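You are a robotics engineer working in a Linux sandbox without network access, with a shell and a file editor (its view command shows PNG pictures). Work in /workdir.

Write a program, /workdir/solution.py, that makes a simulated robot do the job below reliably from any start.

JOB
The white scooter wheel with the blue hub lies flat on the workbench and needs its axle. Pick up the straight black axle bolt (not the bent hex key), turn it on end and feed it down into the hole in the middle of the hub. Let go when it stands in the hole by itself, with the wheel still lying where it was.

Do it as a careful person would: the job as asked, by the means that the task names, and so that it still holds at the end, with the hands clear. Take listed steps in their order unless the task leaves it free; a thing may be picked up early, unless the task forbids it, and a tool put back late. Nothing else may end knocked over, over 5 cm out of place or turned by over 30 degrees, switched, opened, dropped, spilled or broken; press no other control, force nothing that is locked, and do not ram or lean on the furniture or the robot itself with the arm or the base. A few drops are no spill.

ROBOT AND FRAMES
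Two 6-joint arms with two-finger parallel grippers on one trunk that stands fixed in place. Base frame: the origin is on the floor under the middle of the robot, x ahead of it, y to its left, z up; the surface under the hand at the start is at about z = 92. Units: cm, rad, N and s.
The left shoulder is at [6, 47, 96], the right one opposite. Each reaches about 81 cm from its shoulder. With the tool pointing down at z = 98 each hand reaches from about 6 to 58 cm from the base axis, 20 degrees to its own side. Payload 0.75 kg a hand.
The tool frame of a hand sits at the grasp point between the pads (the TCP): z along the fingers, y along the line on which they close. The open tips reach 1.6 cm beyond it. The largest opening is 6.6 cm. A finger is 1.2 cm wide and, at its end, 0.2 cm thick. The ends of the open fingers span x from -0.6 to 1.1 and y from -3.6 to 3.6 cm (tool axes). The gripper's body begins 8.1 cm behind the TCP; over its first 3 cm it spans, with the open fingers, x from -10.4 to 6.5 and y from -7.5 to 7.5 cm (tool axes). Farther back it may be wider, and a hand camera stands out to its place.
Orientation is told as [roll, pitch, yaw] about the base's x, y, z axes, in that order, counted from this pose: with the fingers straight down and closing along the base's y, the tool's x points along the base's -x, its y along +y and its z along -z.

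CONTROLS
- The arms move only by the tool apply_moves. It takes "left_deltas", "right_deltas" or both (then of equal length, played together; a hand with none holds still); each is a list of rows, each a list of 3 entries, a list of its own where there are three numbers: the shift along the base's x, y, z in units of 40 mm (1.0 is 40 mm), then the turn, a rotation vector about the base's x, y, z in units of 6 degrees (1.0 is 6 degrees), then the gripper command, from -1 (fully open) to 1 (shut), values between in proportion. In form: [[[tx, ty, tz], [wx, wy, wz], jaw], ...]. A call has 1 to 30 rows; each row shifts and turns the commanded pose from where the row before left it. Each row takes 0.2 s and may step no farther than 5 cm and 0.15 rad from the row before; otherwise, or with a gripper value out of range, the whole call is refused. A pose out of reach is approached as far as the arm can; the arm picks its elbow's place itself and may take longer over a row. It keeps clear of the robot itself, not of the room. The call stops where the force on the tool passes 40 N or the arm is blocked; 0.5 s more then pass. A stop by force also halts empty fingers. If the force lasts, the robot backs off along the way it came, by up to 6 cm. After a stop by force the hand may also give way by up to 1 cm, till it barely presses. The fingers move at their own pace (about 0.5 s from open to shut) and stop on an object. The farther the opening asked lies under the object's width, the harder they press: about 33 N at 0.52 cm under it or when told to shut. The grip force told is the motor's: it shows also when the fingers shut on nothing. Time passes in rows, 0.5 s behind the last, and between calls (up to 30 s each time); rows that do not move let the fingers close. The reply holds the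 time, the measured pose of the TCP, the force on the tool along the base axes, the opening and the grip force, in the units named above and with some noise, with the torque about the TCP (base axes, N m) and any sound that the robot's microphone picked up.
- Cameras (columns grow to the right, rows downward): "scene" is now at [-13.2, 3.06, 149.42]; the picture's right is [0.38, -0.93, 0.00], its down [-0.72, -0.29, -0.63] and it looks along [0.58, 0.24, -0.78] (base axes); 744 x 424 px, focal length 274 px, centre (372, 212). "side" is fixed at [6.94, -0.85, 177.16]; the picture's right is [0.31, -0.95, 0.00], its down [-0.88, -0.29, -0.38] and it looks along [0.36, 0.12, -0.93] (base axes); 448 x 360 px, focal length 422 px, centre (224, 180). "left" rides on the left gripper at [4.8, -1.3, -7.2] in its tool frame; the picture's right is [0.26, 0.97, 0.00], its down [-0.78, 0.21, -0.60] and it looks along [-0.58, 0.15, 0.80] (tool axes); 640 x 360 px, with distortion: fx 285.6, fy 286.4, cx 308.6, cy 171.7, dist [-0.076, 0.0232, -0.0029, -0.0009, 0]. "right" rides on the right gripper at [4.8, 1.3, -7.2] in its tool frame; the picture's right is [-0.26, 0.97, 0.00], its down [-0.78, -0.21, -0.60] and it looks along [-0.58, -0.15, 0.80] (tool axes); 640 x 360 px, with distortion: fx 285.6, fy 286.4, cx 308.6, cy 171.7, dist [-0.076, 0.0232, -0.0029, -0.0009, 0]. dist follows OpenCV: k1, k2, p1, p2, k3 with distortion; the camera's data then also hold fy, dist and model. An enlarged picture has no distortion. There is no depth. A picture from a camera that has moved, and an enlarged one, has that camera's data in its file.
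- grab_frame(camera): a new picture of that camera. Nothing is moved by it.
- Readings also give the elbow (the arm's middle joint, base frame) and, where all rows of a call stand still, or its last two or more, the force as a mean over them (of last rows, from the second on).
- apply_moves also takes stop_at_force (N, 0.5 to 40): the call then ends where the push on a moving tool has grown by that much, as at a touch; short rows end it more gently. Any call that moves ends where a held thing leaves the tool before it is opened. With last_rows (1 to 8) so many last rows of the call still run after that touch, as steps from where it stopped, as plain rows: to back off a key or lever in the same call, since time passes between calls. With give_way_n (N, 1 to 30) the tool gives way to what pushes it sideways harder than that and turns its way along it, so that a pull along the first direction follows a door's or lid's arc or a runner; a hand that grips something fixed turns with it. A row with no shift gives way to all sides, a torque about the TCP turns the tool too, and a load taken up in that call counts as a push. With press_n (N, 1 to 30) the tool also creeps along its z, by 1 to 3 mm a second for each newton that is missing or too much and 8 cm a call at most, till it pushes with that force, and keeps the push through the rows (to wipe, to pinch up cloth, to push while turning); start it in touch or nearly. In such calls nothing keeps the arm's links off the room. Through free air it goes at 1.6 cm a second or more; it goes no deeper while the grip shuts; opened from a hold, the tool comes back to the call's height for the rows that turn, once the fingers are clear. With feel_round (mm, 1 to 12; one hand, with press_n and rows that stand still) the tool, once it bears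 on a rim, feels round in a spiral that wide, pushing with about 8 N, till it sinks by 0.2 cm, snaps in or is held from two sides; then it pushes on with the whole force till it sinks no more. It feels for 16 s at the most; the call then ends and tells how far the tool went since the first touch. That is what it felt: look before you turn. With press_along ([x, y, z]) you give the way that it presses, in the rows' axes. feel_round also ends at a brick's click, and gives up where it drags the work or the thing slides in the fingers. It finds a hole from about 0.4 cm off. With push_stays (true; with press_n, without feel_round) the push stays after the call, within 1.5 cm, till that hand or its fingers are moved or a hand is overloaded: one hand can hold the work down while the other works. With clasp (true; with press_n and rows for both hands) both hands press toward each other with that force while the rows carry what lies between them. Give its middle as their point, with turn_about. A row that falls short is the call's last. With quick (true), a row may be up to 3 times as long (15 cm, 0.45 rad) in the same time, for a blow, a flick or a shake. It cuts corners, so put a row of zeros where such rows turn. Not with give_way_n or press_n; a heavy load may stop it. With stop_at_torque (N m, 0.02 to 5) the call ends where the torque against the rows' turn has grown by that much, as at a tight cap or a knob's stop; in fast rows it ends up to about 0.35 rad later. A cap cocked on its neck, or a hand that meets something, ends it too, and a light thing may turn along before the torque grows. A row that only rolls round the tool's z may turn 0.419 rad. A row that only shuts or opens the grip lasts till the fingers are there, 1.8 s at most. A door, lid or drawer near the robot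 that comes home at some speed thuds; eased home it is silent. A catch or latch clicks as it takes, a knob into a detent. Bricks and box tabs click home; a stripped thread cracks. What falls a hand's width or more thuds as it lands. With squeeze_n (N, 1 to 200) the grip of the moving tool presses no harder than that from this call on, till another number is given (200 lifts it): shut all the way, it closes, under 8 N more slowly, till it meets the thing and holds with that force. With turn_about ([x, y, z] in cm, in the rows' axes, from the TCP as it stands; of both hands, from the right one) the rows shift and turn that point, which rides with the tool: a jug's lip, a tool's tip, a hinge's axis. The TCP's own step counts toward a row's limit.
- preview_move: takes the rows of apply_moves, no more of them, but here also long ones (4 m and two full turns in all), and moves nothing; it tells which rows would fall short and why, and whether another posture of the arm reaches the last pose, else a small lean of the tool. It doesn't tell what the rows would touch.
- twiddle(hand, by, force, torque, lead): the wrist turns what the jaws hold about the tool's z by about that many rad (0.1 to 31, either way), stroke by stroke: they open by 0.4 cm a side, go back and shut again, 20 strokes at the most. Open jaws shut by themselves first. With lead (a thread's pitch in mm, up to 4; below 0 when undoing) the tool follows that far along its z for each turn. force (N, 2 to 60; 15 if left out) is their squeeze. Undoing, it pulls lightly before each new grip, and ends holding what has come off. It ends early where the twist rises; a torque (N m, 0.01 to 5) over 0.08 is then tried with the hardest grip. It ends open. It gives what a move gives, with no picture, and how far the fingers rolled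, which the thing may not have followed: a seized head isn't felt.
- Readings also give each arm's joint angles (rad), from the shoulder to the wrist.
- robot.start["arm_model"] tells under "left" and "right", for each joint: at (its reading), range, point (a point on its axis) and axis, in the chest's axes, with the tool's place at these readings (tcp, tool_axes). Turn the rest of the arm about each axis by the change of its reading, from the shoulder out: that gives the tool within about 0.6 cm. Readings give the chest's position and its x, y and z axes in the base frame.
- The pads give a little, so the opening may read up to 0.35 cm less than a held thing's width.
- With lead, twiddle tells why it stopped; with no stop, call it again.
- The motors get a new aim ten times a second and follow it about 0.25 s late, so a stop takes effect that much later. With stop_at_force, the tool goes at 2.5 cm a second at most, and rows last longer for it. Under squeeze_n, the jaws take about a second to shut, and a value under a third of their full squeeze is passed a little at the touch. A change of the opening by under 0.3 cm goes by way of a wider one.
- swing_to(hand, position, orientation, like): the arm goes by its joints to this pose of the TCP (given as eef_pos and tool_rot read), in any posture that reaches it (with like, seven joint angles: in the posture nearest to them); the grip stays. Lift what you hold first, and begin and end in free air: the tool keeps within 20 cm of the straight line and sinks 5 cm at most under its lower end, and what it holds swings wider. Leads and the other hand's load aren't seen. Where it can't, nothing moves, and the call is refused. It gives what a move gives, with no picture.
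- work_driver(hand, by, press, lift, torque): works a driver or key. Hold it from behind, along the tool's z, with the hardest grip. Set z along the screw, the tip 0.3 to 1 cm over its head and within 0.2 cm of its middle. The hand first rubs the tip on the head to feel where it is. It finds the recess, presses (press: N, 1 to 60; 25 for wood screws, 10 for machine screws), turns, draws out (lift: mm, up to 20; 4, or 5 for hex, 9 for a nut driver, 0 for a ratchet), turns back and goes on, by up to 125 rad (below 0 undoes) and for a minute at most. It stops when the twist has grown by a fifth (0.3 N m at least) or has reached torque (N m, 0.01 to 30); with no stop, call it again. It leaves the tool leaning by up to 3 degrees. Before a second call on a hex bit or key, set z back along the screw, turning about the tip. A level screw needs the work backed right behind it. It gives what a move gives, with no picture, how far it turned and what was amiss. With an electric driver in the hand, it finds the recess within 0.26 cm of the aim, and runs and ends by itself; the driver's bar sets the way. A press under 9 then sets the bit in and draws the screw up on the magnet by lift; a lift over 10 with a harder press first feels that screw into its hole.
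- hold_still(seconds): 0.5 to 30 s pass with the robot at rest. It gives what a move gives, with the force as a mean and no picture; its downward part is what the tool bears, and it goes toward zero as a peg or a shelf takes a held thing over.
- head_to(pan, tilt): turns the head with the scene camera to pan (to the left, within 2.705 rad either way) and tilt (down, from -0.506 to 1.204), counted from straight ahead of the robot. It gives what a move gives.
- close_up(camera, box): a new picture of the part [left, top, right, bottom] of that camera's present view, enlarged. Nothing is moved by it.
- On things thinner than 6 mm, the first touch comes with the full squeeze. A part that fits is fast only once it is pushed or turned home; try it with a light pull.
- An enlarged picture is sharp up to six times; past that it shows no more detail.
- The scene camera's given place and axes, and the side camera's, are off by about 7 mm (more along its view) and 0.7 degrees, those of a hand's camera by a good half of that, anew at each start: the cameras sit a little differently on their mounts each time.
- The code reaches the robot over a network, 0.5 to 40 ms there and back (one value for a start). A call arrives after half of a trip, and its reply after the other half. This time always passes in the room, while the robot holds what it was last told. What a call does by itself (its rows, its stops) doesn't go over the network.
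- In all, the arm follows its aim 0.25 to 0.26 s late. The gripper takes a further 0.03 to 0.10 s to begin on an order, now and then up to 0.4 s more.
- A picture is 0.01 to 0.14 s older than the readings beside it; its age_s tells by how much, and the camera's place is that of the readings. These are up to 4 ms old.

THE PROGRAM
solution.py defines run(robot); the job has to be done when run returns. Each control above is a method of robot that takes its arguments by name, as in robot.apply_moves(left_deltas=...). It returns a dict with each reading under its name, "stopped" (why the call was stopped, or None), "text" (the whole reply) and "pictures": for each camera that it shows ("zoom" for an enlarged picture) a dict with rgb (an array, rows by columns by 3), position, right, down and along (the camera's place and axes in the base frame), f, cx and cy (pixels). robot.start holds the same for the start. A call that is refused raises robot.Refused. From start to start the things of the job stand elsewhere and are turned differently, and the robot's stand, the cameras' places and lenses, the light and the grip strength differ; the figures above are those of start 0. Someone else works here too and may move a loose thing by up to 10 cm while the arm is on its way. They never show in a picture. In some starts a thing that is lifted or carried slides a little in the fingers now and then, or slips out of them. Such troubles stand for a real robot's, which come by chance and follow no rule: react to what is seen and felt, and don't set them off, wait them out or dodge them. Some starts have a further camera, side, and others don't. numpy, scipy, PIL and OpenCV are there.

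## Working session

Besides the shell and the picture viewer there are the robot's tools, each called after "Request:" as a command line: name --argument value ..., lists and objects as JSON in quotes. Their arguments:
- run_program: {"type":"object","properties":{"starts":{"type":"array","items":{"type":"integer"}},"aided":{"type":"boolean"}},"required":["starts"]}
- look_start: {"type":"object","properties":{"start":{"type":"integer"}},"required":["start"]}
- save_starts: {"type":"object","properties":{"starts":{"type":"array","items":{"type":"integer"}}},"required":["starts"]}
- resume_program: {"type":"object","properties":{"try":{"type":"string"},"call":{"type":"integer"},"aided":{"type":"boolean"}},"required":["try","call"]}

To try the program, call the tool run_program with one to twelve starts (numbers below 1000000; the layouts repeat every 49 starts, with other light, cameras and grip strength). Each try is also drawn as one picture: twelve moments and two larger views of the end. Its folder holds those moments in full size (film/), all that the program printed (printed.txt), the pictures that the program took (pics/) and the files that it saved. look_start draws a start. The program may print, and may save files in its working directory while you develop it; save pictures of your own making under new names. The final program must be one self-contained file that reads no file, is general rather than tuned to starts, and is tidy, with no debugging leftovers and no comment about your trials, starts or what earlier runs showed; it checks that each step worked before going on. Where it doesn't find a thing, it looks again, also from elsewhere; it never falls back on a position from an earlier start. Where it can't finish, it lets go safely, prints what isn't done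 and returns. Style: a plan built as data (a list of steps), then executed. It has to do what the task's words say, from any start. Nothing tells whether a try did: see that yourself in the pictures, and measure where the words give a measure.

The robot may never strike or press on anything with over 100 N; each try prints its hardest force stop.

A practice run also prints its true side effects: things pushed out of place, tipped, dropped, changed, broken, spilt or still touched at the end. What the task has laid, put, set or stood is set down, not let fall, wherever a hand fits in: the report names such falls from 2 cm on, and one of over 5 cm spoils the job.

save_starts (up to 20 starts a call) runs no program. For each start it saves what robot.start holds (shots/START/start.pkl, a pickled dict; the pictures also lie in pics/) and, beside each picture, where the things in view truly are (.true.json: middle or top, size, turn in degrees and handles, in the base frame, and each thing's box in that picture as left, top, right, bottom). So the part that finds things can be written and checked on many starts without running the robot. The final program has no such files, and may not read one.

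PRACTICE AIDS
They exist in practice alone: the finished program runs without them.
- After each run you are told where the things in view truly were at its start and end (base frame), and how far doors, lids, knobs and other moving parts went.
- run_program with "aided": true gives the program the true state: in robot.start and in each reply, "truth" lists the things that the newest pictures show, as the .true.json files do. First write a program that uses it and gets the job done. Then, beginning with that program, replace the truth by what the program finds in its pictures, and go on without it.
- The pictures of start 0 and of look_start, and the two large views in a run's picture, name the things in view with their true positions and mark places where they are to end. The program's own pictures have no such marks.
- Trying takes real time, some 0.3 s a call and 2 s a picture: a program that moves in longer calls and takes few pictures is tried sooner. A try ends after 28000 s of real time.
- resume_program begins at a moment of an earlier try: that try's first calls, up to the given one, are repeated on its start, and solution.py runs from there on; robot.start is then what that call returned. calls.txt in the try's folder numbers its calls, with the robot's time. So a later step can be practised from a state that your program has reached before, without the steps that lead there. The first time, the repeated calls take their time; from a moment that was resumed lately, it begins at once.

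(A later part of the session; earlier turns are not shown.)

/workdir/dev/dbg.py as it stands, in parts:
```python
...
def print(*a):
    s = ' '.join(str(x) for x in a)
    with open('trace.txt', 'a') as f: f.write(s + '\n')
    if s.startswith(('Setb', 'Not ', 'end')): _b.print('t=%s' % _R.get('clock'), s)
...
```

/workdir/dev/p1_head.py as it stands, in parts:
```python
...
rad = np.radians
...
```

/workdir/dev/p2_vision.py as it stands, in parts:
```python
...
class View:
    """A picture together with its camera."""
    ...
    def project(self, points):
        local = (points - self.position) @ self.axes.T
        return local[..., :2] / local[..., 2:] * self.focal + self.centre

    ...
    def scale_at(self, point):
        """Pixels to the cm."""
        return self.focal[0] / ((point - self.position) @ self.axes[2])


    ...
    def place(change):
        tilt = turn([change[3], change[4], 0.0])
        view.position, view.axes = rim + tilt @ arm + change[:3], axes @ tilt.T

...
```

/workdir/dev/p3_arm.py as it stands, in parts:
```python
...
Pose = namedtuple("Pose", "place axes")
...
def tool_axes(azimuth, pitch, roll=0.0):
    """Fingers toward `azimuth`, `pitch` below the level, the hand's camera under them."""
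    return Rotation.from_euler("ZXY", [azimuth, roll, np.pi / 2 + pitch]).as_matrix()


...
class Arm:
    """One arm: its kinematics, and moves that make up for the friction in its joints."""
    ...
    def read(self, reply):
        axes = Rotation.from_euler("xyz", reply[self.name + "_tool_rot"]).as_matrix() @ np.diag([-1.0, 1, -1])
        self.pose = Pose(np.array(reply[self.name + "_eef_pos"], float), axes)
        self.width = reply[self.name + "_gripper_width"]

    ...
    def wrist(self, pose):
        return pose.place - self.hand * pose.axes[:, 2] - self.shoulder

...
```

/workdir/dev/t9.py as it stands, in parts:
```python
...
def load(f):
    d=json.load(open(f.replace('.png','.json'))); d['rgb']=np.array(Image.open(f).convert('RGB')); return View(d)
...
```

```bash
cd /workdir; cut -c1-250 runs/018_start114/trace.txt | sed -n 7,200p; grep -h DROP runs/018_*/trace.txt
```

```text
[2 t=5.8] survey 
    5 fit_lying_bolt  -> B(mid [38.71  8.38 92.55] tip [35.79  6.64 92.43] az -149.2 lean 88.0) 0.63 | true (([39.4, 8.1, 92.6], -149.0, 1), [50.0, 7.0, 93.2])
    5 fit_lying_bolt  -> B(mid [20.69  7.77 92.55] tip [20.84 11.16 92.43] az 87.5 lean 88.0) 0.52 | true (([39.4, 8.1, 92.6], -149.0, 1), [50.0, 7.0, 93.2])
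    6 fit_lying_bolt  -> B(mid [38.67  8.36 92.55] tip [35.74  6.62 92.43] az -149.4 lean 88.0) 0.81 | true (([39.4, 8.1, 92.6], -149.0, 1), [50.0, 7.0, 93.2])
    6 dark_width  -> 0.78 | true 
    6 dark_width  -> 1.16 | true 
[6 t=6.9] plan_job 
[6 t=6.9] aim_at_bolt left G(0,116,0,0)
      . 7 left 16 P([38.62  8.05 99.54] [ 30.9 115.4   2. ]) aim- [ 0.28 -0.28  0.19] w 6.6 F [-22.5, 19.0, -9.2] 
      . 8 left 1 P([ 38.92   8.09 101.28] [ 30.8 116.1   0.3]) aim- [0.28 0.11 2.24] w 6.6 F [-3.8, 1.1, -9.0] 
     go left P([ 39.01   8.17 101.51] [ 30.6 116.   -0. ]) miss [-0.09 -0.08 -0.23] [0.2 0.2 0.1] calls 2 w 6.6
    9 fit_lying_bolt  -> B(mid [40.08  2.52 91.97] tip [36.82  1.59 91.85] az -164.0 lean 88.0) 0.15 | true (([37.1, 2.5, 92.5], -152.0, 30), [50.0, 7.0, 93.2])
Setback: the bolt is not where it was.
[9 t=13.7] park left
      . 10 left 1 P([ 38.93   8.31 103.36] [ 30.6 116.1  -0.1]) aim- [ 0.41 -0.2   0.03] w 6.6 F [-24.5, 19.3, -12.3] 
     go left P([ 38.92   8.09 103.  ] [ 30.8 116.1   0.3]) miss [0.01 0.22 0.36] [-0.3 -0.2 -0.1] calls 1 w 6.6
      . 11 left 15 P([ 26.1   39.77 117.65] [ 0.4 89.1 -1.5]) aim- [-0.26  0.23 -0.29] w 6.6 F [9.5, -4.1, 8.9] 
     go left P([ 26.  40. 116.] [-0. 90.  0.]) miss [ 0.1  -0.23  1.65] [-1.5 -0.9  0.4] calls 1 w 6.6
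[11 t=18.6] park right
[11 t=18.6] survey 
    14 fit_lying_bolt  -> B(mid [36.33  2.94 92.55] tip [33.3   1.4  92.43] az -153.0 lean 88.0) 0.63 | true (([37.1, 2.5, 92.5], -152.0, 30), [50.0, 7.0, 93.2])
    14 fit_lying_bolt  -> B(mid [20.66  5.97 92.56] tip [20.77  9.36 92.44] az 88.1 lean 88.0) 0.53 | true (([37.1, 2.5, 92.5], -152.0, 30), [50.0, 7.0, 93.2])
    15 fit_lying_bolt  -> B(mid [36.3   2.93 92.55] tip [33.26  1.41 92.43] az -153.4 lean 88.0) 0.84 | true (([37.1, 2.5, 92.5], -152.0, 30), [50.0, 7.0, 93.2])
    15 dark_width  -> 0.78 | true 
    15 dark_width  -> 1.16 | true 
[15 t=19.6] plan_job 
[15 t=19.6] aim_at_bolt left G(0,116,0,0)
      . 16 left 17 P([35.15  4.46 99.94] [ 27.1 115.3   2. ]) aim- [ 0.2  -0.77  0.11] w 6.6 F [-19.8, 21.6, -8.7] 
      . 17 left 1 P([ 35.3    3.82 101.46] [ 26.5 115.8  -0.3]) aim- [ 0.46 -0.47  0.12] w 6.6 F [-22.4, 23.2, -10.3] 
     go left P([ 35.49   3.93 101.51] [ 26.6 116.    0. ]) miss [-0.19 -0.11 -0.05] [-0.1 -0.3 -0.1] calls 2 w 6.6
    18 fit_lying_bolt  -> B(mid [37.44  1.33 91.97] tip [34.39 -0.16 91.85] az -154.0 lean 88.0) 0.70 | true (([37.1, 2.5, 92.5], -152.0, 30), [50.0, 7.0, 93.2])
      . 19 left 2 P([36.64  2.79 97.5 ] [ 26.4 116.2   0.1]) aim- [ 0.47 -0.5  -0.06] w 6.6 F [-21.6, 22.9, -5.5] 
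     go left P([36.52  2.83 97.43] [ 26. 116.   0.]) miss [ 0.12 -0.04  0.07] [0.  0.2 0.3] calls 1 w 6.6
    20 fit_lying_bolt  -> B(mid [37.1   1.4  91.76] tip [34.05 -0.1  91.64] az -153.7 lean 88.0) 0.69 | true (([37.1, 2.5, 92.5], -152.0, 30), [50.0, 7.0, 93.2])
[20 t=27.9] grip left G(0,116,0,0)
      . 21 left 3 P([36.79  2.67 97.38] [ 26.4 116.   -0.2]) aim- [ 0.32 -0.38  0.06] w 2.79 F [-6.2, 5.5, 0.6] 
      . 22 left 2 P([38.24  2.36 94.99] [ 25.6 116.4   0.5]) aim- [ 0.53 -0.25  0.15] w 2.79 F [-23.7, 22.3, -6.6] 
      . 23 left 1 P([38.38  2.56 93.3 ] [ 26.4 117.    2.4]) aim- [ 0.44 -0.11  0.66] w 2.79 F [9.4, -10.0, 2.3] 
      . 24 left 1 P([38.18  2.9  93.39] [ 26.3 117.    3.6]) aim- [ 0.38 -0.14  0.67] w 2.79 F [4.3, -5.1, 1.4] 
      . 25 left 1 P([38.12  2.95 93.99] [ 26.2 117.    3.5]) aim- [ 0.38 -0.24  0.1 ] w 2.79 F [-24.2, 24.4, -6.3] 
      . 26 left 1 P([38.38  2.58 93.78] [ 26.2 117.    2.4]) aim- [ 0.34 -0.23  0.04] w 2.79 F [9.4, -9.9, 6.4] 
     go left P([38.75  2.22 95.13] [ 26.3 116.    0. ]) miss [-0.37  0.36 -1.35] [ 1.7  1.9 -0.1] calls 5 w 2.79
      . 27 left 1 P([38.78  2.23 93.73] [ 26.4 116.2   0.9]) aim- [ 0.32 -0.18  1.85] w 2.79 F [20.6, -21.0, 2.9] 
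     go left P([38.75  2.22 93.93] [ 26.3 116.    0. ]) miss [ 0.03  0.01 -0.2 ] [0.7 0.6 0.2] calls 1 w 2.79
      . 28 left 1 P([38.75  2.11 93.43] [ 26.5 116.1  -0.2]) aim- [ 0.36 -0.13  1.97] w 2.79 F [26.6, -27.0, 4.0] 
    !! 29 stopped in row 1 (left hand): the force on the tool passed its limit at 40 N (the readings are from after the stop); the commanded pose is now the measured one ['stopped in row 1 (left hand): the force on the tool passed its limit at 40 N (
      . 29 left 1 P([38.72  2.12 93.31] [ 26.5 116.2  -0.1]) aim- [0. 0. 0.] w 2.79 F [1.7, -1.4, 1.1] 
Setback: the left arm's move ended early: stopped in row 1 (left hand): the force on the tool passed its limit at 40 N (the readings are from after the stop); the commanded pose is now the measured one.
[29 t=36.1] park left
      . 30 left 5 P([ 36.05   4.88 102.68] [ 26.4 116.4   0.4]) aim- [-0.42  0.31  1.45] w 2.79 F [-4.3, 2.4, -10.1] 
     go left P([ 35.75   5.11 103.  ] [ 26.5 116.2  -0.1]) miss [ 0.3  -0.23 -0.32] [ 0.3  0.4 -0.1] calls 1 w 2.79
      . 31 left 16 P([ 25.43  40.12 116.55] [-1.3 89.4 -0.9]) aim- [-0.55  0.43 -1.15] w 6.59 F [9.8, -4.0, 9.6] 
     go left P([ 26.  40. 116.] [-0. 90.  0.]) miss [-0.57  0.12  0.55] [-0.9 -0.6 -1.3] calls 1 w 6.59
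[31 t=41.4] park right
[31 t=41.4] survey 
    34 fit_lying_bolt  -> B(mid [36.34  2.94 92.55] tip [33.31  1.39 92.43] az -153.0 lean 88.0) 0.64 | true (([37.1, 2.5, 92.5], -152.0, 30), [50.0, 7.0, 93.2])
    34 fit_lying_bolt  -> B(mid [20.69  7.77 92.55] tip [20.84 11.16 92.43] az 87.5 lean 88.0) 0.52 | true (([37.1, 2.5, 92.5], -152.0, 30), [50.0, 7.0, 93.2])
    35 fit_lying_bolt  -> B(mid [36.3   2.93 92.55] tip [33.26  1.41 92.43] az -153.4 lean 88.0) 0.84 | true (([37.1, 2.5, 92.5], -152.0, 30), [50.0, 7.0, 93.2])
    35 dark_width  -> 0.78 | true 
    35 dark_width  -> 1.18 | true 
[35 t=42.4] plan_job 
[35 t=42.4] aim_at_bolt left G(0,116,0,0)
      . 36 left 17 P([ 35.14   4.   100.43] [ 27.8 115.2   1.3]) aim- [ 0.02 -0.22 -0.59] w 6.59 F [-20.6, 22.8, -9.3] 
      . 37 left 1 P([ 35.37   3.79 101.41] [ 26.9 115.9  -0.1]) aim- [ 0.27  0.01 -0.5 ] w 6.59 F [-24.0, 23.3, -10.5] 
     go left P([ 35.48   3.92 101.51] [ 26.6 116.    0. ]) miss [-0.11 -0.13 -0.1 ] [-0.  -0.1  0.3] calls 2 w 6.59
    38 fit_lying_bolt  -> B(mid [37.4   1.31 91.94] tip [34.35 -0.19 91.82] az -153.9 lean 88.0) 0.70 | true (([37.1, 2.5, 92.5], -152.0, 30), [50.0, 7.0, 93.2])
      . 39 left 2 P([36.64  2.7  97.41] [ 26.3 116.3   0.3]) aim- [ 0.26  0.06 -0.59] w 6.59 F [-21.6, 21.9, -6.5] 
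     go left P([36.51  2.79 97.41] [ 26.1 116.    0. ]) miss [ 0.13 -0.09  0.  ] [0.1 0.4 0.2] calls 1 w 6.59
    40 fit_lying_bolt  -> B(mid [37.07  1.37 91.71] tip [34.03 -0.15 91.59] az -153.6 lean 88.0) 0.68 | true (([37.1, 2.5, 92.5], -152.0, 30), [50.0, 7.0, 93.2])
[40 t=51.0] grip left G(0,116,0,0)
      . 41 left 3 P([36.82  2.52 97.39] [ 26.3 116.1  -0.2]) aim- [ 0.08  0.24 -0.57] w 2.79 F [-23.9, 23.5, -8.4] 
      . 42 left 2 P([38.37  2.63 95.05] [ 25.9 116.3   0.6]) aim- [ 0.28 -0.15 -0.48] w 2.79 F [-23.0, 23.0, -7.6] 
      . 43 left 1 P([38.9   2.17 95.09] [ 26.5 115.9  -0.2]) aim- [ 0.07 -0.09 -0.52] w 2.79 F [-22.2, 22.9, -6.0] 
     go left P([38.72  2.19 95.08] [ 26.4 116.    0. ]) miss [ 0.18 -0.02  0.01] [-0.1 -0.2  0.1] calls 2 w 2.79
      . 44 left 1 P([38.88  2.05 93.73] [ 26.6 116.1  -0.1]) aim- [0.01 0.04 1.19] w 2.79 F [26.5, -26.0, 3.8] 
      . 45 left 1 P([38.66  2.26 93.71] [ 26.5 116.3   0.3]) aim- [ 0.07 -0.03  1.35] w 2.79 F [27.8, -28.0, 4.5] 
     go left P([38.72  2.19 93.88] [ 26.4 116.    0. ]) miss [-0.06  0.07 -0.17] [0.1 0.4 0.2] calls 2 w 2.79
    !! 46 stopped in row 1 (left hand): the force on the tool passed its limit at 40 N (the readings are from after the stop); the commanded pose is now the measured one ['stopped in row 1 (left hand): the force on the tool passed its limit at 40 N (
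      . 46 left 1 P([38.63  2.28 93.48] [ 26.6 116.4   0.4]) aim- [0. 0. 0.] w 2.79 F [17.2, -17.2, 5.1] 
Setback: the left arm's move ended early: stopped in row 1 (left hand): the force on the tool passed its limit at 40 N (the readings are from after the stop); the commanded pose is now the measured one.
[46 t=56.9] park left
      . 47 left 5 P([ 35.8    5.   102.54] [ 26.8 116.4   1.3]) aim- [-0.33  0.42  1.21] w 2.79 F [-0.5, 0.2, -8.1] 
     go left P([ 35.7    5.23 103.  ] [ 26.6 116.4   0.4]) miss [ 0.1  -0.23 -0.46] [0.9 0.4 0.2] calls 1 w 2.79
      . 48 left 16 P([ 25.58  40.   116.82] [-1.4 89.3 -1.4]) aim- [-0.55  0.47 -1.12] w 6.6 F [9.8, -4.2, 8.6] 
     go left P([ 26.  40. 116.] [-0. 90.  0.]) miss [-0.42  0.    0.82] [-1.4 -0.7 -1.4] calls 1 w 6.6
[48 t=62.5] park right
[48 t=62.5] park left
[48 t=62.5] park right
Not done: the bolt has not been stood in the hub.
end 48 62.5 (([37.1, 2.5, 92.5], -152.0, 30), [50.0, 7.0, 93.2])
DROP at 22 25 6.167192357037167 P([ 46.77   7.18 103.87] [88.2 36.8 -0.2])
DROPPED (([35.4, 5.3, 92.4], -29.0, 150), [50.0, 12.0, 93.2])
DROP at 15 16 2.998908982529898 P([ 49.47  -6.15 101.73] [84.6 35.3  1.4])
DROPPED (([50.0, -4.9, 94.8], -160.0, 80), [50.0, -3.0, 93.2])
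DROP at 23 23 0.8974027684151948 P([ 58.06  14.34 102.25] [-73.1  28.7  -0.6])
DROPPED (([66.4, 15.8, 92.5], -142.0, 30), [55.0, 12.0, 93.2])
DROP at 17 22 6.713332886166313 P([ 44.3    5.57 102.24] [47.2 48.6  0.2])
DROPPED (([47.0, 8.7, 94.8], -131.0, 30), [50.0, 12.0, 93.2])
DROP at 21 32 4.63751461814404 P([ 45.15   2.61 102.82] [-17.9  58.9  -2. ])
DROPPED (([50.1, -2.2, 92.5], -163.0, 30), [50.0, 7.0, 93.2])
DROP at 35 38 2.921317713222401 P([ 49.73  -5.03 102.63] [66.4 34.4  0.4])
DROPPED (([45.0, -9.2, 92.5], -77.0, 30), [50.0, -3.0, 93.2])
DROP at 15 16 2.3430294825159117 P([ 47.92   7.36 102.56] [70.3 34.7  0.8])
DROPPED (([53.1, 12.4, 92.5], 146.0, 90), [50.0, 7.0, 93.2])
DROP at 20 23 2.2664213870945518 P([ 48.18  14.42 103.58] [-54.3  38.9  -1.3])
DROPPED (([50.5, 13.9, 94.7], 160.0, 29), [50.0, 17.0, 93.2])
DROP at 28 30 1.3084771704465068 P([ 50.29  -1.34 103.1 ] [-75.3  33.4   0.3])
DROPPED (([48.4, -6.8, 94.7], 77.0, 150), [50.0, -3.0, 93.2])
DROP at 30 30 0.8974027684152076 P([ 49.5   -2.45 103.67] [-88.9  26.9  -0.8])
DROPPED (([43.9, 5.4, 92.4], -170.0, 150), [50.0, -3.0, 93.2])
DROP at 19 27 4.646395405554502 P([ 50.97   9.06 102.59] [-30.6  54.7  -1.6])
DROPPED (([47.1, -2.1, 92.5], -155.0, 30), [55.0, 12.0, 93.2])
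```

View /workdir/runs/018_start114/film.png

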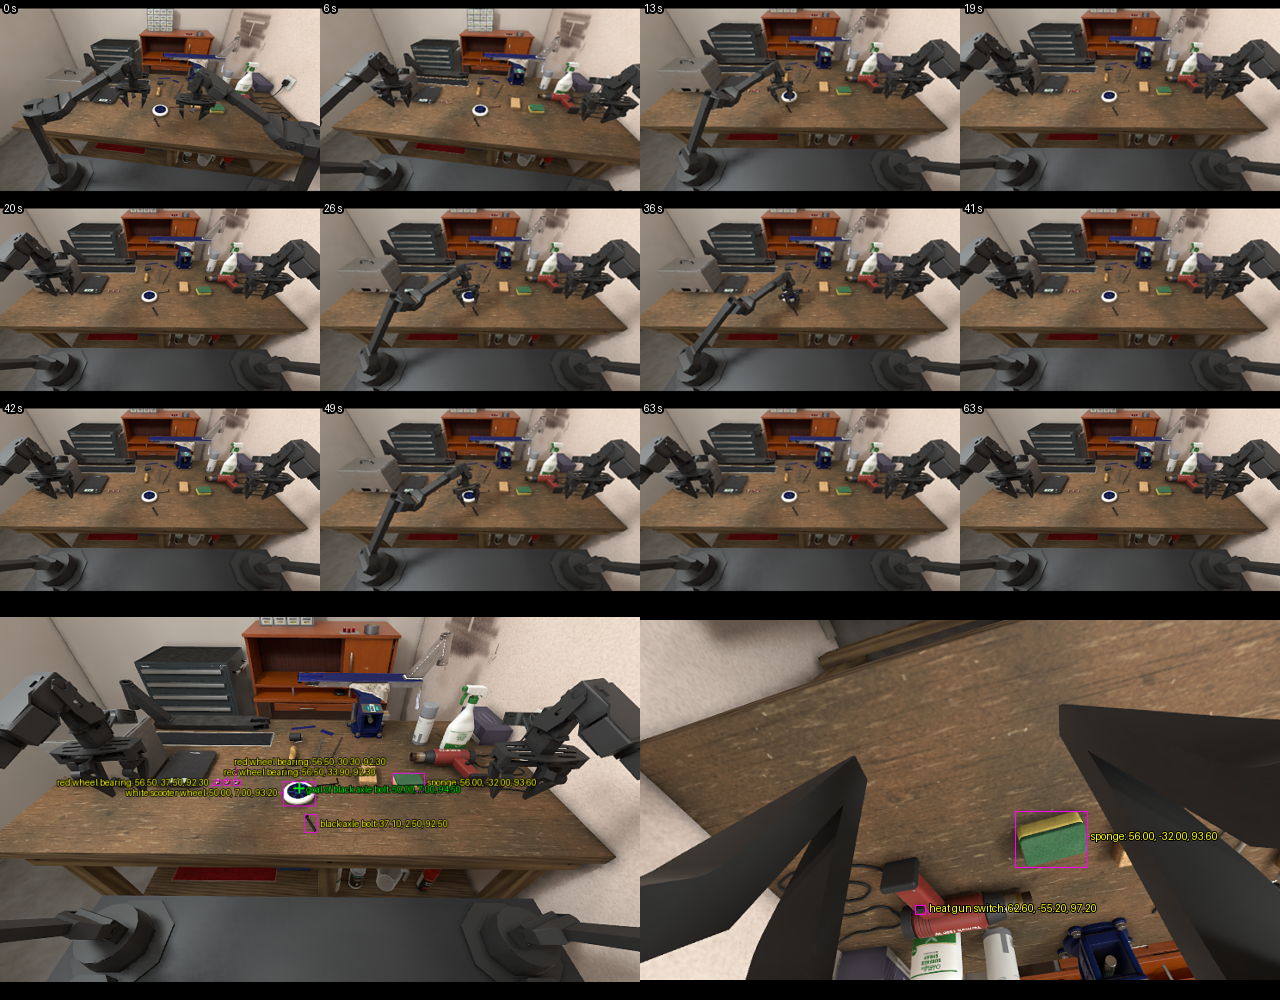

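```bash
cd /workdir; cat > dev/t10.py <<'EOF'
import pickle,json,glob,re,sys
exec(''.join(open('/workdir/dev/'+f).read() for f in ['p1_head.py','p2_vision.py','p3_arm.py','p4_plan.py']))
class Rb: pass
rb=Rb(); rb.start=pickle.load(open('/workdir/shots/0/start.pkl','rb'))
arms={n:Arm(rb,n) for n in('left','right')}
print(arms['left'].upper,arms['left'].fore,arms['left'].hand)
rows=[]
for f in sorted(glob.glob('/workdir/runs/01[3-9]_*/trace.txt')):
    for l in open(f):
        m=re.match(r'\s+\. (\d+) (\w+) \d+ P\(\[(.*?)\] \[(.*?)\]\).*F (\[.*?\])',l)
        if not m: continue
        a=arms[m[2]]; p=Pose(np.array(m[3].split(),float),tool_axes(*rad(np.array(m[4].split(),float))))
        rows.append((a.upper+a.fore-np.linalg.norm(a.wrist(p)),np.linalg.norm(json.loads(m[5])),p.place[2],int(f.split('start')[1].split('/')[0])))
R=np.array(rows)
for lo,hi in zip([0,1,1.3,1.6,2,2.5,3,4,6,10],[1,1.3,1.6,2,2.5,3,4,6,10,40]):
    s=R[(R[:,0]>=lo)&(R[:,0]<hi)]
    if len(s): print(lo,hi,len(s),np.percentile(s[:,1],[50,90,99,100]).round(0), int(s[s[:,1].argmax(),3]))
s=R[R[:,3]==114]; print(s[s[:,1]>30].round(1))
EOF
python3 dev/t10.py
```

```text
30.58967963218968 29.995668020565912 19.97181263681393
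0 1 28 [30. 37. 39. 40.] 114
1 1.3 17 [32. 36. 37. 37.] 54
1.3 1.6 67 [31. 35. 39. 39.] 52
1.6 2 109 [28. 34. 35. 37.] 68
2 2.5 147 [28. 33. 37. 39.] 104
2.5 3 168 [27. 32. 36. 36.] 102
3 4 295 [24. 31. 35. 36.] 108
4 6 1055 [14. 28. 31. 33.] 101
6 10 1112 [12. 24. 29. 38.] 99
10 40 1465 [ 8. 18. 22. 25.] 104
[[  3.   30.9  99.5 114. ]
 [  1.9  33.5 103.4 114. ]
 [  2.3  30.6  99.9 114. ]
 [  1.8  33.9 101.5 114. ]
 [  1.5  32.   97.5 114. ]
 [  0.7  33.2  95.  114. ]
 [  0.7  34.9  94.  114. ]
 [  1.   38.1  93.4 114. ]
 [  2.1  32.1 100.4 114. ]
 [  1.7  35.1 101.4 114. ]
 [  1.4  31.4  97.4 114. ]
 [  1.3  34.6  97.4 114. ]
 [  0.8  33.4  95.  114. ]
 [  0.5  32.5  95.1 114. ]
 [  0.7  37.3  93.7 114. ]
 [  0.9  39.7  93.7 114. ]]
```

```bash
cd /workdir; for d in runs/0{09,1}*_start*; do f=$d/trace.txt; [ -f $f ] || f=$d/printed.txt; grep -n -E "Setback.*(not between|held thing|not to be seen in|turned too far)" $f | while IFS=: read n rest; do echo "$d $(head -$n $f | grep '^\[' | tail -1 | cut -c1-60) | $(echo $rest | cut -c1-110)"; done; done 2>/dev/null; ls -d runs/0{09,1}*_start* | wc -l
```

```text
runs/013_start59 [49 t=58.9] grip left G(0,116,0,0) | Setback: the bolt is not between the fingers.
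runs/013_start59 [121 t=137.8] turn_on_end left -1.37 | Setback: the left arm's move ended early: stopped in row 2 (left hand): the held thing left the tool; the comm
runs/013_start59 [184 t=210.1] turn_on_end left -1.37 | Setback: the bolt is not between the fingers.
runs/015_start67 [11 t=17.2] grip right G(0,65,0,0) | Setback: the bolt is not between the fingers.
runs/015_start67 [94 t=120.1] turn_on_end left -1.31 | Setback: the left arm's move ended early: stopped in row 3 (left hand): the held thing left the tool; the comm
runs/015_start68 [20 t=29.5] grip right G(0,116,0,0) | Setback: the bolt is not between the fingers.
runs/016_start78 [11 t=14.9] grip left G(0,77,0,0) | Setback: the bolt is not between the fingers.
runs/017_start115 [61 t=73.9] turn_on_end left -1.22 | Setback: the left arm's move ended early: stopped in row 11 (left hand): the held thing left the tool; the com
runs/017_start124 [11 t=15.9] grip right G(0,42,0,-20) | Setback: the bolt is not between the fingers.
runs/017_start52 [71 t=92.4] turn_on_end left -1.18 | Setback: the left arm's move ended early: stopped in row 9 (left hand): the held thing left the tool; the comm
runs/018_start105 [12 t=19.4] grip left G(0,116,0,0) | Setback: the bolt is not between the fingers.
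88
```

```bash
cd /workdir; for s in 104 106 110 111 112; do echo == $s; grep -A14 DROPPED runs/018_start$s/trace.txt | grep -E "DROPPED|fit_lying|dark_w" | cut -c1-200; ls runs/018_start$s/pics | tr '\n' ' '; echo; done
```

```text
== 104
DROPPED (([50.0, -4.9, 94.8], -160.0, 80), [50.0, -3.0, 93.2])
    46 fit_lying_bolt  -> B(mid [21.56  3.02 92.55] tip [21.56 -0.38 92.43] az -90.0 lean 88.0) 0.43 | true (([50.0, -4.9, 94.8], -160.0, 80), [50.0, -3.0, 93.2])
    47 fit_lying_bolt  -> B(mid [21.53  3.08 92.55] tip [21.58 -0.32 92.43] az -89.1 lean 88.0) 0.41 | true (([50.0, -4.9, 94.8], -160.0, 80), [50.0, -3.0, 93.2])
    52 fit_lying_bolt  -> B(mid [55.02 39.7  92.55] tip [55.33 43.08 92.43] az 84.7 lean 88.0) 0.40 | true (([50.0, -4.9, 94.8], -160.0, 80), [50.0, -3.0, 93.2])
    53 fit_lying_bolt  -> B(mid [54.78 39.56 92.55] tip [54.88 36.16 92.43] az -88.4 lean 88.0) 0.41 | true (([50.0, -4.9, 94.8], -160.0, 80), [50.0, -3.0, 93.2])
    60 fit_lying_bolt  -> B(mid [ 68.37 -80.28  92.55] tip [ 67.55 -76.99  92.43] az 104.1 lean 88.0) 0.45 | true (([50.0, -4.9, 94.8], -160.0, 80), [50.0, -3.0, 93.2])
    60 fit_lying_bolt  -> B(mid [ 75.26 -50.07  92.55] tip [ 78.42 -51.31  92.43] az -21.5 lean 88.0) 0.42 | true (([50.0, -4.9, 94.8], -160.0, 80), [50.0, -3.0, 93.2])
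000_left.json 000_left.png 000_right.json 000_right.png 000_scene.json 000_scene.png 000_side.json 000_side.png 005_scene.json 005_scene.png 006_zoom.json 006_zoom.png 007_zoom.json 007_zoom.png 010_right.json 010_right.png 012_right.json 012_right.png 014_right.json 014_right.png 019_scene.json 019_scene.png 020_zoom.json 020_zoom.png 021_zoom.json 021_zoom.png 024_right.json 024_right.png 026_right.json 026_right.png 048_scene.json 048_scene.png 053_scene.json 053_scene.png 054_zoom.json 054_zoom.png 055_zoom.json 055_zoom.png 056_zoom.json 056_zoom.png 057_zoom.json 057_zoom.png 059_scene.json 059_scene.png 060_zoom.json 060_zoom.png 061_zoom.json 061_zoom.png 062_zoom.json 062_zoom.png 063_zoom.json 063_zoom.png 064_zoom.json 064_zoom.png 065_zoom.json 065_zoom.png 067_scene.json 067_scene.png 068_zoom.json 068_zoom.png 069_zoom.json 069_zoom.png 073_right.json 073_right.png 075_right.json 075_right.png 077_right.json 077_right.png 
== 106
DROPPED (([47.0, 8.7, 94.8], -131.0, 30), [50.0, 12.0, 93.2])
    46 fit_lying_bolt  -> B(mid [20.64  9.15 92.55] tip [20.65  5.76 92.43] az -89.8 lean 88.0) 0.41 | true (([47.0, 8.7, 94.8], -131.0, 30), [50.0, 12.0, 93.2])
    50 fit_lying_bolt  -> B(mid [56.26 86.95 92.55] tip [57.65 90.05 92.43] az 65.9 lean 88.0) 0.52 | true (([47.0, 8.7, 94.8], -131.0, 30), [50.0, 12.0, 93.2])
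    52 fit_lying_bolt  -> B(mid [53.33  1.64 92.55] tip [52.9   5.01 92.43] az 97.2 lean 88.0) 0.50 | true (([47.0, 8.7, 94.8], -131.0, 30), [50.0, 12.0, 93.2])
    52 dark_width  -> 0.54 | true 
    52 dark_width  -> 0.54 | true 
    53 fit_lying_bolt  -> B(mid [52.42 49.94 92.55] tip [52.6  53.33 92.43] az 86.9 lean 88.0) 0.41 | true (([47.0, 8.7, 94.8], -131.0, 30), [50.0, 12.0, 93.2])
    57 fit_lying_bolt  -> B(mid [20.03  5.97 92.55] tip [20.18  9.37 92.43] az 87.4 lean 88.0) 0.50 | true (([47.0, 8.7, 94.8], -131.0, 30), [50.0, 12.0, 93.2])
    58 fit_lying_bolt  -> B(mid [20.    5.95 92.55] tip [20.16  9.35 92.43] az 87.3 lean 88.0) 0.43 | true (([47.0, 8.7, 94.8], -131.0, 30), [50.0, 12.0, 93.2])
000_left.json 000_left.png 000_right.json 000_right.png 000_scene.json 000_scene.png 000_side.json 000_side.png 005_scene.json 005_scene.png 006_zoom.json 006_zoom.png 007_zoom.json 007_zoom.png 012_left.json 012_left.png 018_scene.json 018_scene.png 019_zoom.json 019_zoom.png 020_zoom.json 020_zoom.png 024_right.json 024_right.png 026_right.json 026_right.png 050_scene.json 050_scene.png 054_scene.json 054_scene.png 055_zoom.json 055_zoom.png 056_zoom.json 056_zoom.png 058_scene.json 058_scene.png 059_zoom.json 059_zoom.png 060_zoom.json 060_zoom.png 061_zoom.json 061_zoom.png 062_zoom.json 062_zoom.png 063_zoom.json 063_zoom.png 066_scene.json 066_scene.png 067_zoom.json 067_zoom.png 068_zoom.json 068_zoom.png 069_zoom.json 069_zoom.png 070_zoom.json 070_zoom.png 071_zoom.json 071_zoom.png 072_zoom.json 072_zoom.png 076_left.json 076_left.png 082_right.json 082_right.png 
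== 110
DROPPED (([53.1, 12.4, 92.5], 146.0, 90), [50.0, 7.0, 93.2])
    32 fit_lying_bolt  -> B(mid [20.67  9.09 92.55] tip [20.74  5.69 92.43] az -88.8 lean 88.0) 0.60 | true (([53.1, 12.4, 92.5], 146.0, 90), [50.0, 7.0, 93.2])
    33 fit_lying_bolt  -> B(mid [20.61  9.13 92.55] tip [20.64  5.73 92.43] az -89.6 lean 88.0) 0.46 | true (([53.1, 12.4, 92.5], 146.0, 90), [50.0, 7.0, 93.2])
    33 dark_width  -> 1.62 | true 
    33 dark_width  -> 1.50 | true 
    38 fit_lying_bolt  -> B(mid [55.2  88.19 92.55] tip [56.74 91.22 92.43] az 63.1 lean 88.0) 0.58 | true (([53.1, 12.4, 92.5], 146.0, 90), [50.0, 7.0, 93.2])
    38 fit_lying_bolt  -> B(mid [53.69 -0.18 92.55] tip [53.23  3.19 92.43] az 97.7 lean 88.0) 0.48 | true (([53.1, 12.4, 92.5], 146.0, 90), [50.0, 7.0, 93.2])
    39 fit_lying_bolt  -> B(mid [55.14 87.9  92.54] tip [56.66 90.94 92.42] az 63.3 lean 88.0) 0.41 | true (([53.1, 12.4, 92.5], 146.0, 90), [50.0, 7.0, 93.2])
    40 fit_lying_bolt  -> B(mid [53.64 -0.1  92.55] tip [53.16  3.26 92.43] az 98.1 lean 88.0) 0.53 | true (([53.1, 12.4, 92.5], 146.0, 90), [50.0, 7.0, 93.2])
000_left.json 000_left.png 000_right.json 000_right.png 000_scene.json 000_scene.png 000_side.json 000_side.png 005_scene.json 005_scene.png 006_zoom.json 006_zoom.png 007_zoom.json 007_zoom.png 011_right.json 011_right.png 013_right.json 013_right.png 033_scene.json 033_scene.png 037_scene.json 037_scene.png 038_zoom.json 038_zoom.png 039_zoom.json 039_zoom.png 040_zoom.json 040_zoom.png 041_zoom.json 041_zoom.png 043_scene.json 043_scene.png 044_zoom.json 044_zoom.png 045_zoom.json 045_zoom.png 046_zoom.json 046_zoom.png 047_zoom.json 047_zoom.png 048_zoom.json 048_zoom.png 049_zoom.json 049_zoom.png 052_scene.json 052_scene.png 053_zoom.json 053_zoom.png 054_zoom.json 054_zoom.png 055_zoom.json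 055_zoom.png 056_zoom.json 056_zoom.png 057_zoom.json 057_zoom.png 061_left.json 061_left.png 066_right.json 066_right.png 072_right.json 072_right.png 073_zoom.json 073_zoom.png 074_zoom.json 074_zoom.png 078_scene.json 078_scene.png 079_zoom.json 079_zoom.png 080_zoom.json 080_zoom.png 081_zoom.json 081_zoom.png 082_zoom.json 082_zoom.png 083_zoom.json 083_zoom.png 085_scene.json 085_scene.png 086_zoom.json 086_zoom.png 087_zoom.json 087_zoom.png 088_zoom.json 088_zoom.png 089_zoom.json 089_zoom.png 090_zoom.json 090_zoom.png 091_zoom.json 091_zoom.png 093_scene.json 093_scene.png 094_zoom.json 094_zoom.png 095_zoom.json 095_zoom.png 096_zoom.json 096_zoom.png 097_zoom.json 097_zoom.png 101_right.json 101_right.png 
== 111
DROPPED (([50.5, 13.9, 94.7], 160.0, 29), [50.0, 17.0, 93.2])
    69 fit_lying_bolt  -> B(mid [21.15 11.16 92.55] tip [21.21  7.76 92.43] az -89.0 lean 88.0) 0.54 | true (([50.5, 13.9, 94.7], 160.0, 29), [50.0, 17.0, 93.2])
    70 fit_lying_bolt  -> B(mid [21.22 11.22 92.55] tip [21.21  7.82 92.43] az -90.1 lean 88.0) 0.51 | true (([50.5, 13.9, 94.7], 160.0, 29), [50.0, 17.0, 93.2])
    70 dark_width  -> 1.54 | true 
    70 dark_width  -> 1.46 | true 
000_left.json 000_left.png 000_right.json 000_right.png 000_scene.json 000_scene.png 000_side.json 000_side.png 004_scene.json 004_scene.png 005_zoom.json 005_zoom.png 006_zoom.json 006_zoom.png 010_right.json 010_right.png 012_right.json 012_right.png 044_scene.json 044_scene.png 045_zoom.json 045_zoom.png 046_zoom.json 046_zoom.png 050_left.json 050_left.png 052_left.json 052_left.png 076_scene.json 076_scene.png 079_scene.json 079_scene.png 080_zoom.json 080_zoom.png 081_zoom.json 081_zoom.png 082_zoom.json 082_zoom.png 084_scene.json 084_scene.png 085_zoom.json 085_zoom.png 086_zoom.json 086_zoom.png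 087_zoom.json 087_zoom.png 088_zoom.json 088_zoom.png 090_scene.json 090_scene.png 091_zoom.json 091_zoom.png 092_zoom.json 092_zoom.png 093_zoom.json 093_zoom.png 094_zoom.json 094_zoom.png 097_left.json 097_left.png 104_right.json 104_right.png 109_scene.json 109_scene.png 110_zoom.json 110_zoom.png 111_zoom.json 111_zoom.png 112_zoom.json 112_zoom.png 113_zoom.json 113_zoom.png 115_scene.json 115_scene.png 116_zoom.json 116_zoom.png 117_zoom.json 117_zoom.png 118_zoom.json 118_zoom.png 119_zoom.json 119_zoom.png 120_zoom.json 120_zoom.png 122_scene.json 122_scene.png 123_zoom.json 123_zoom.png 124_zoom.json 124_zoom.png 125_zoom.json 125_zoom.png 126_zoom.json 126_zoom.png 127_zoom.json 127_zoom.png 129_left.json 129_left.png 136_right.json 136_right.png 
== 112
DROPPED (([48.4, -6.8, 94.7], 77.0, 150), [50.0, -3.0, 93.2])
    84 fit_lying_bolt  -> B(mid [21.93  3.44 92.55] tip [21.97  0.04 92.43] az -89.4 lean 88.0) 0.53 | true (([48.4, -6.8, 94.7], 77.0, 150), [50.0, -3.0, 93.2])
    85 fit_lying_bolt  -> B(mid [21.89  3.52 92.55] tip [21.93  0.12 92.43] az -89.3 lean 88.0) 0.46 | true (([48.4, -6.8, 94.7], 77.0, 150), [50.0, -3.0, 93.2])
    85 dark_width  -> 1.66 | true 
    85 dark_width  -> 1.10 | true 
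    91 fit_lying_bolt  -> B(mid [55.46 58.98 92.55] tip [55.6  62.37 92.43] az 87.6 lean 88.0) 0.41 | true (([48.4, -6.8, 94.7], 77.0, 150), [50.0, -3.0, 93.2])
    96 fit_lying_bolt  -> B(mid [ 76.31 -48.81  92.55] tip [ 79.49 -49.99  92.43] az -20.3 lean 88.0) 0.44 | true (([48.4, -6.8, 94.7], 77.0, 150), [50.0, -3.0, 93.2])
000_left.json 000_left.png 000_right.json 000_right.png 000_scene.json 000_scene.png 000_side.json 000_side.png 004_scene.json 004_scene.png 005_zoom.json 005_zoom.png 006_zoom.json 006_zoom.png 010_right.json 010_right.png 015_scene.json 015_scene.png 016_zoom.json 016_zoom.png 017_zoom.json 017_zoom.png 021_right.json 021_right.png 023_right.json 023_right.png 061_scene.json 061_scene.png 062_zoom.json 062_zoom.png 063_zoom.json 063_zoom.png 067_left.json 067_left.png 069_left.json 069_left.png 094_scene.json 094_scene.png 098_scene.json 098_scene.png 099_zoom.json 099_zoom.png 100_zoom.json 100_zoom.png 101_zoom.json 101_zoom.png 103_scene.json 103_scene.png 104_zoom.json 104_zoom.png 105_zoom.json 105_zoom.png 106_zoom.json 106_zoom.png 107_zoom.json 107_zoom.png 108_zoom.json 108_zoom.png 110_scene.json 110_scene.png 111_zoom.json 111_zoom.png 112_zoom.json 112_zoom.png 113_zoom.json 113_zoom.png 114_zoom.json 114_zoom.png 118_left.json 118_left.png 122_right.json 122_right.png 127_right.json 127_right.png 128_zoom.json 128_zoom.png 129_zoom.json 129_zoom.png 
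```

```bash
cd /workdir; python3 - <<'EOF'
import json,numpy as np
from PIL import Image
import sys; sys.path.insert(0,'dev')
exec(''.join(open('/workdir/dev/'+f).read() for f in ['p1_head.py','p2_vision.py']))
def load(f):
    d=json.load(open(f.replace('.png','.json'))); d['rgb']=np.array(Image.open(f).convert('RGB')); return View(d)
items=[(104,'054_zoom','073_right',(50,-3)),(106,'055_zoom','076_left',(50,12)),(110,'038_zoom','061_left',(50,7)),(111,'080_zoom','097_left',(50,17)),(112,'099_zoom','118_left',(50,-3))]
out=[]
for s,a,b,w in items:
    row=[]
    for n in (a,b):
        v=load(f'runs/018_start{s}/pics/{n}.png'); p=np.array([*w,94.]); c=v.project(p); r=10*v.scale_at(p)
        im=Image.fromarray(v.rgb.astype(np.uint8)).crop([int(x) for x in (c[0]-r,c[1]-r,c[0]+r,c[1]+r)]).resize((300,300),Image.LANCZOS); row.append(np.array(im))
    out.append(np.vstack(row))
Image.fromarray(np.hstack(out)).save('/tmp/m.png')
EOF
grep -E "aim_at|Setb|DROP" runs/018_start1{04,06,10,11}/trace.txt | cut -c1-150;  grep -B1 -A8 "aim_at" runs/018_start104/trace.txt | tail -12 | cut -c1-200
```

```text
runs/018_start104/trace.txt:[6 t=5.5] aim_at_bolt right G(0,116,0,0)
runs/018_start104/trace.txt:Setback: the bolt is not where it was.
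runs/018_start104/trace.txt:[18 t=23.5] aim_at_bolt right G(0,116,0,0)
runs/018_start104/trace.txt:DROP at 15 16 2.998908982529898 P([ 49.47  -6.15 101.73] [84.6 35.3  1.4])
runs/018_start104/trace.txt:DROPPED (([50.0, -4.9, 94.8], -160.0, 80), [50.0, -3.0, 93.2])
runs/018_start104/trace.txt:Setback: practice drop.
runs/018_start104/trace.txt:[61 t=66.0] aim_at_bolt right G(180,42,0,20)
runs/018_start104/trace.txt:Setback: the right arm's move ended early: stopped in row 1 (right hand): the force on the tool passed its limit at 40 N (
runs/018_start106/trace.txt:[6 t=5.5] aim_at_bolt left G(180,90,0,0)
runs/018_start106/trace.txt:Setback: the bolt is not where it was.
runs/018_start106/trace.txt:[17 t=27.1] aim_at_bolt right G(0,116,0,0)
runs/018_start106/trace.txt:DROP at 17 22 6.713332886166313 P([ 44.3    5.57 102.24] [47.2 48.6  0.2])
runs/018_start106/trace.txt:DROPPED (([47.0, 8.7, 94.8], -131.0, 30), [50.0, 12.0, 93.2])
runs/018_start106/trace.txt:Setback: practice drop.
runs/018_start106/trace.txt:[66 t=82.8] aim_at_bolt right G(0,55,0,0)
runs/018_start106/trace.txt:Setback: the bolt is not where it was.
runs/018_start110/trace.txt:[6 t=7.1] aim_at_bolt right G(0,116,0,0)
runs/018_start110/trace.txt:DROP at 15 16 2.3430294825159117 P([ 47.92   7.36 102.56] [70.3 34.7  0.8])
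runs/018_start110/trace.txt:DROPPED (([53.1, 12.4, 92.5], 146.0, 90), [50.0, 7.0, 93.2])
runs/018_start110/trace.txt:Setback: practice drop.
runs/018_start110/trace.txt:Setback: the bolt does not stand in the hub.
runs/018_start110/trace.txt:[85 t=92.6] aim_at_bolt right G(0,90,0,0)
runs/018_start110/trace.txt:Setback: the bolt is not where it was.
runs/018_start111/trace.txt:[6 t=4.7] aim_at_bolt right G(0,77,0,0)
runs/018_start111/trace.txt:[40 t=42.1] aim_at_bolt left G(0,116,0,0)
runs/018_start111/trace.txt:DROP at 20 23 2.2664213870945518 P([ 48.18  14.42 103.58] [-54.3  38.9  -1.3])
runs/018_start111/trace.txt:DROPPED (([50.5, 13.9, 94.7], 160.0, 29), [50.0, 17.0, 93.2])
runs/018_start111/trace.txt:Setback: practice drop.
runs/018_start111/trace.txt:[87 t=94.7] aim_at_bolt right G(180,77,0,0)
runs/018_start111/trace.txt:Setback: the bolt is not where it was.
runs/018_start111/trace.txt:[116 t=126.4] aim_at_bolt right G(0,103,0,0)
runs/018_start111/trace.txt:Setback: the bolt is not where it was.
      . 23 right 3 P([ 38.18 -36.28  98.39] [127.7 115.8  -0.5]) aim- [0.08 0.04 0.35] w 2.81 F [10.3, 10.3, 0.8] 
--
[61 t=66.0] plan_job 
[61 t=66.0] aim_at_bolt right G(180,42,0,20)
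      . 62 right 21 P([ 61.79 -71.19  99.69] [-51.6  56.4  -1.2]) aim- [ 0.43 -0.13  0.56] w 6.6 F [-23.3, 8.1, -4.5] 
      . 63 right 1 P([ 62.43 -71.33 101.62] [-52.2  54.9   0.3]) aim- [0.06 0.34 2.83] w 6.6 F [-5.4, 2.3, -8.7] 
     go right P([ 62.26 -71.2  101.72] [-52.1  55.    0. ]) miss [ 0.17 -0.13 -0.1 ] [ 0.1 -0.3 -0.1] calls 2 w 6.6
    64 fit_lying_bolt  -> B(mid [ 67.42 -78.17  91.63] tip [ 68.61 -81.36  91.51] az -69.5 lean 88.0) 0.39 | true (([50.0, -4.9, 94.8], -160.0, 80), [50.0, -3.0, 93.2])
      . 65 right 3 P([ 64.31 -74.28  97.24] [-49.5  55.2  -0.3]) aim- [ 0.34 -0.1   0.72] w 6.6 F [-24.7, 10.0, -5.3] 
     go right P([ 64.24 -74.45  97.29] [-49.5  55.    0. ]) miss [ 0.07  0.17 -0.05] [-0.1  0.4  0. ] calls 1 w 6.6
    66 fit_lying_bolt  -> B(mid [ 69.3  -80.66  89.71] tip [ 70.58 -83.8   89.59] az -67.8 lean 88.0) 0.52 | true (([50.0, -4.9, 94.8], -160.0, 80), [50.0, -3.0, 93.2])
      . 67 right 2 P([ 65.78 -77.09  95.21] [-47.8  55.3   0.1]) aim- [0.38 0.01 0.8 ] w 6.6 F [-29.2, 13.0, -4.1] Traceback (most recent call last):
  File "<stdin>", line 13, in <module>
    raise ValueError(msg)
ValueError: Coordinate 'right' is less than 'left'
```

View /tmp/m.png

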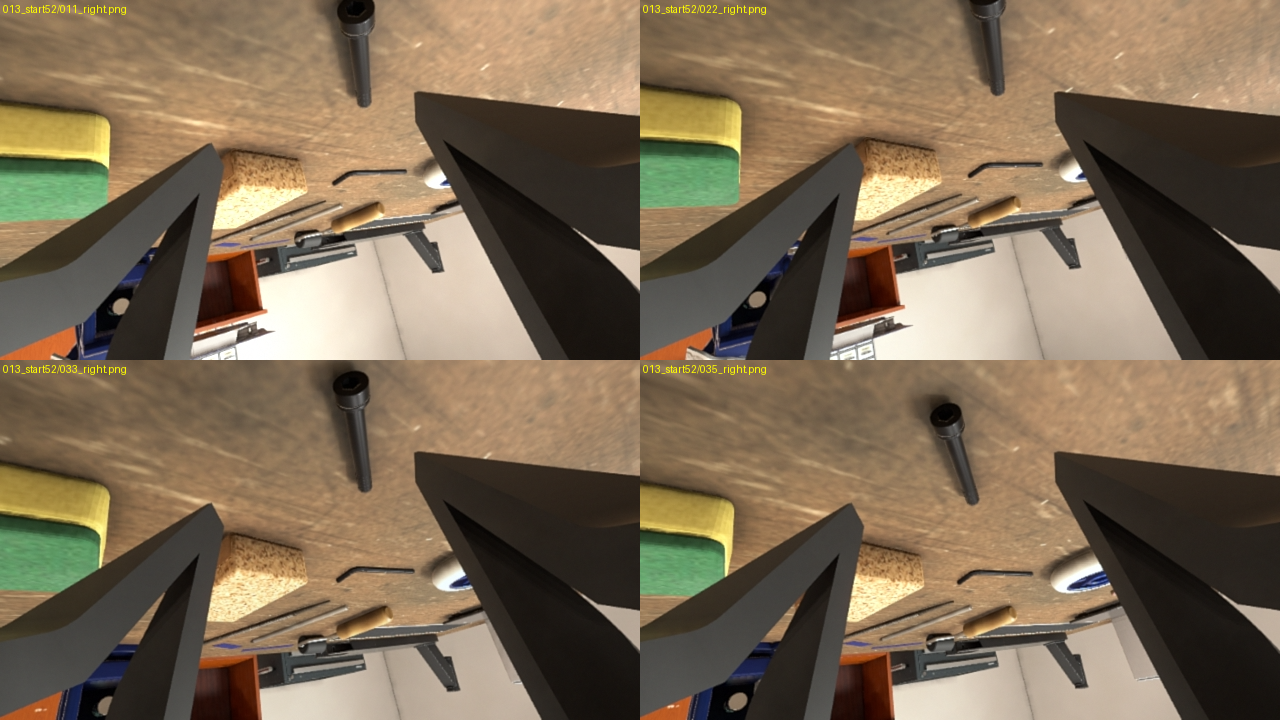

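```bash
cd /workdir; python3 - <<'EOF'
import json,numpy as np
from PIL import Image
exec(''.join(open('/workdir/dev/'+f).read() for f in ['p1_head.py','p2_vision.py']))
def load(f):
    d=json.load(open(f.replace('.png','.json'))); d['rgb']=np.array(Image.open(f).convert('RGB')); return View(d)
items=[(104,'054_zoom','054_zoom',(50,-3)),(106,'055_zoom','076_left',(50,12)),(110,'038_zoom','061_left',(50,7)),(111,'080_zoom','097_left',(50,17)),(112,'099_zoom','118_left',(50,-3))]
out=[]
for s,a,b,w in items:
    row=[]
    for n in (a,b):
        v=load(f'runs/018_start{s}/pics/{n}.png'); p=np.array([*w,94.]); c=v.project(p); r=10*v.scale_at(p)
        im=Image.fromarray(v.rgb.astype(np.uint8)).crop([int(x) for x in (c[0]-r,c[1]-r,c[0]+r,c[1]+r)]).resize((300,300),Image.LANCZOS); row.append(np.array(im))
    out.append(np.vstack(row))
Image.fromarray(np.hstack(out)).save('/tmp/m2.png')
EOF
```

```text
(no output)
```

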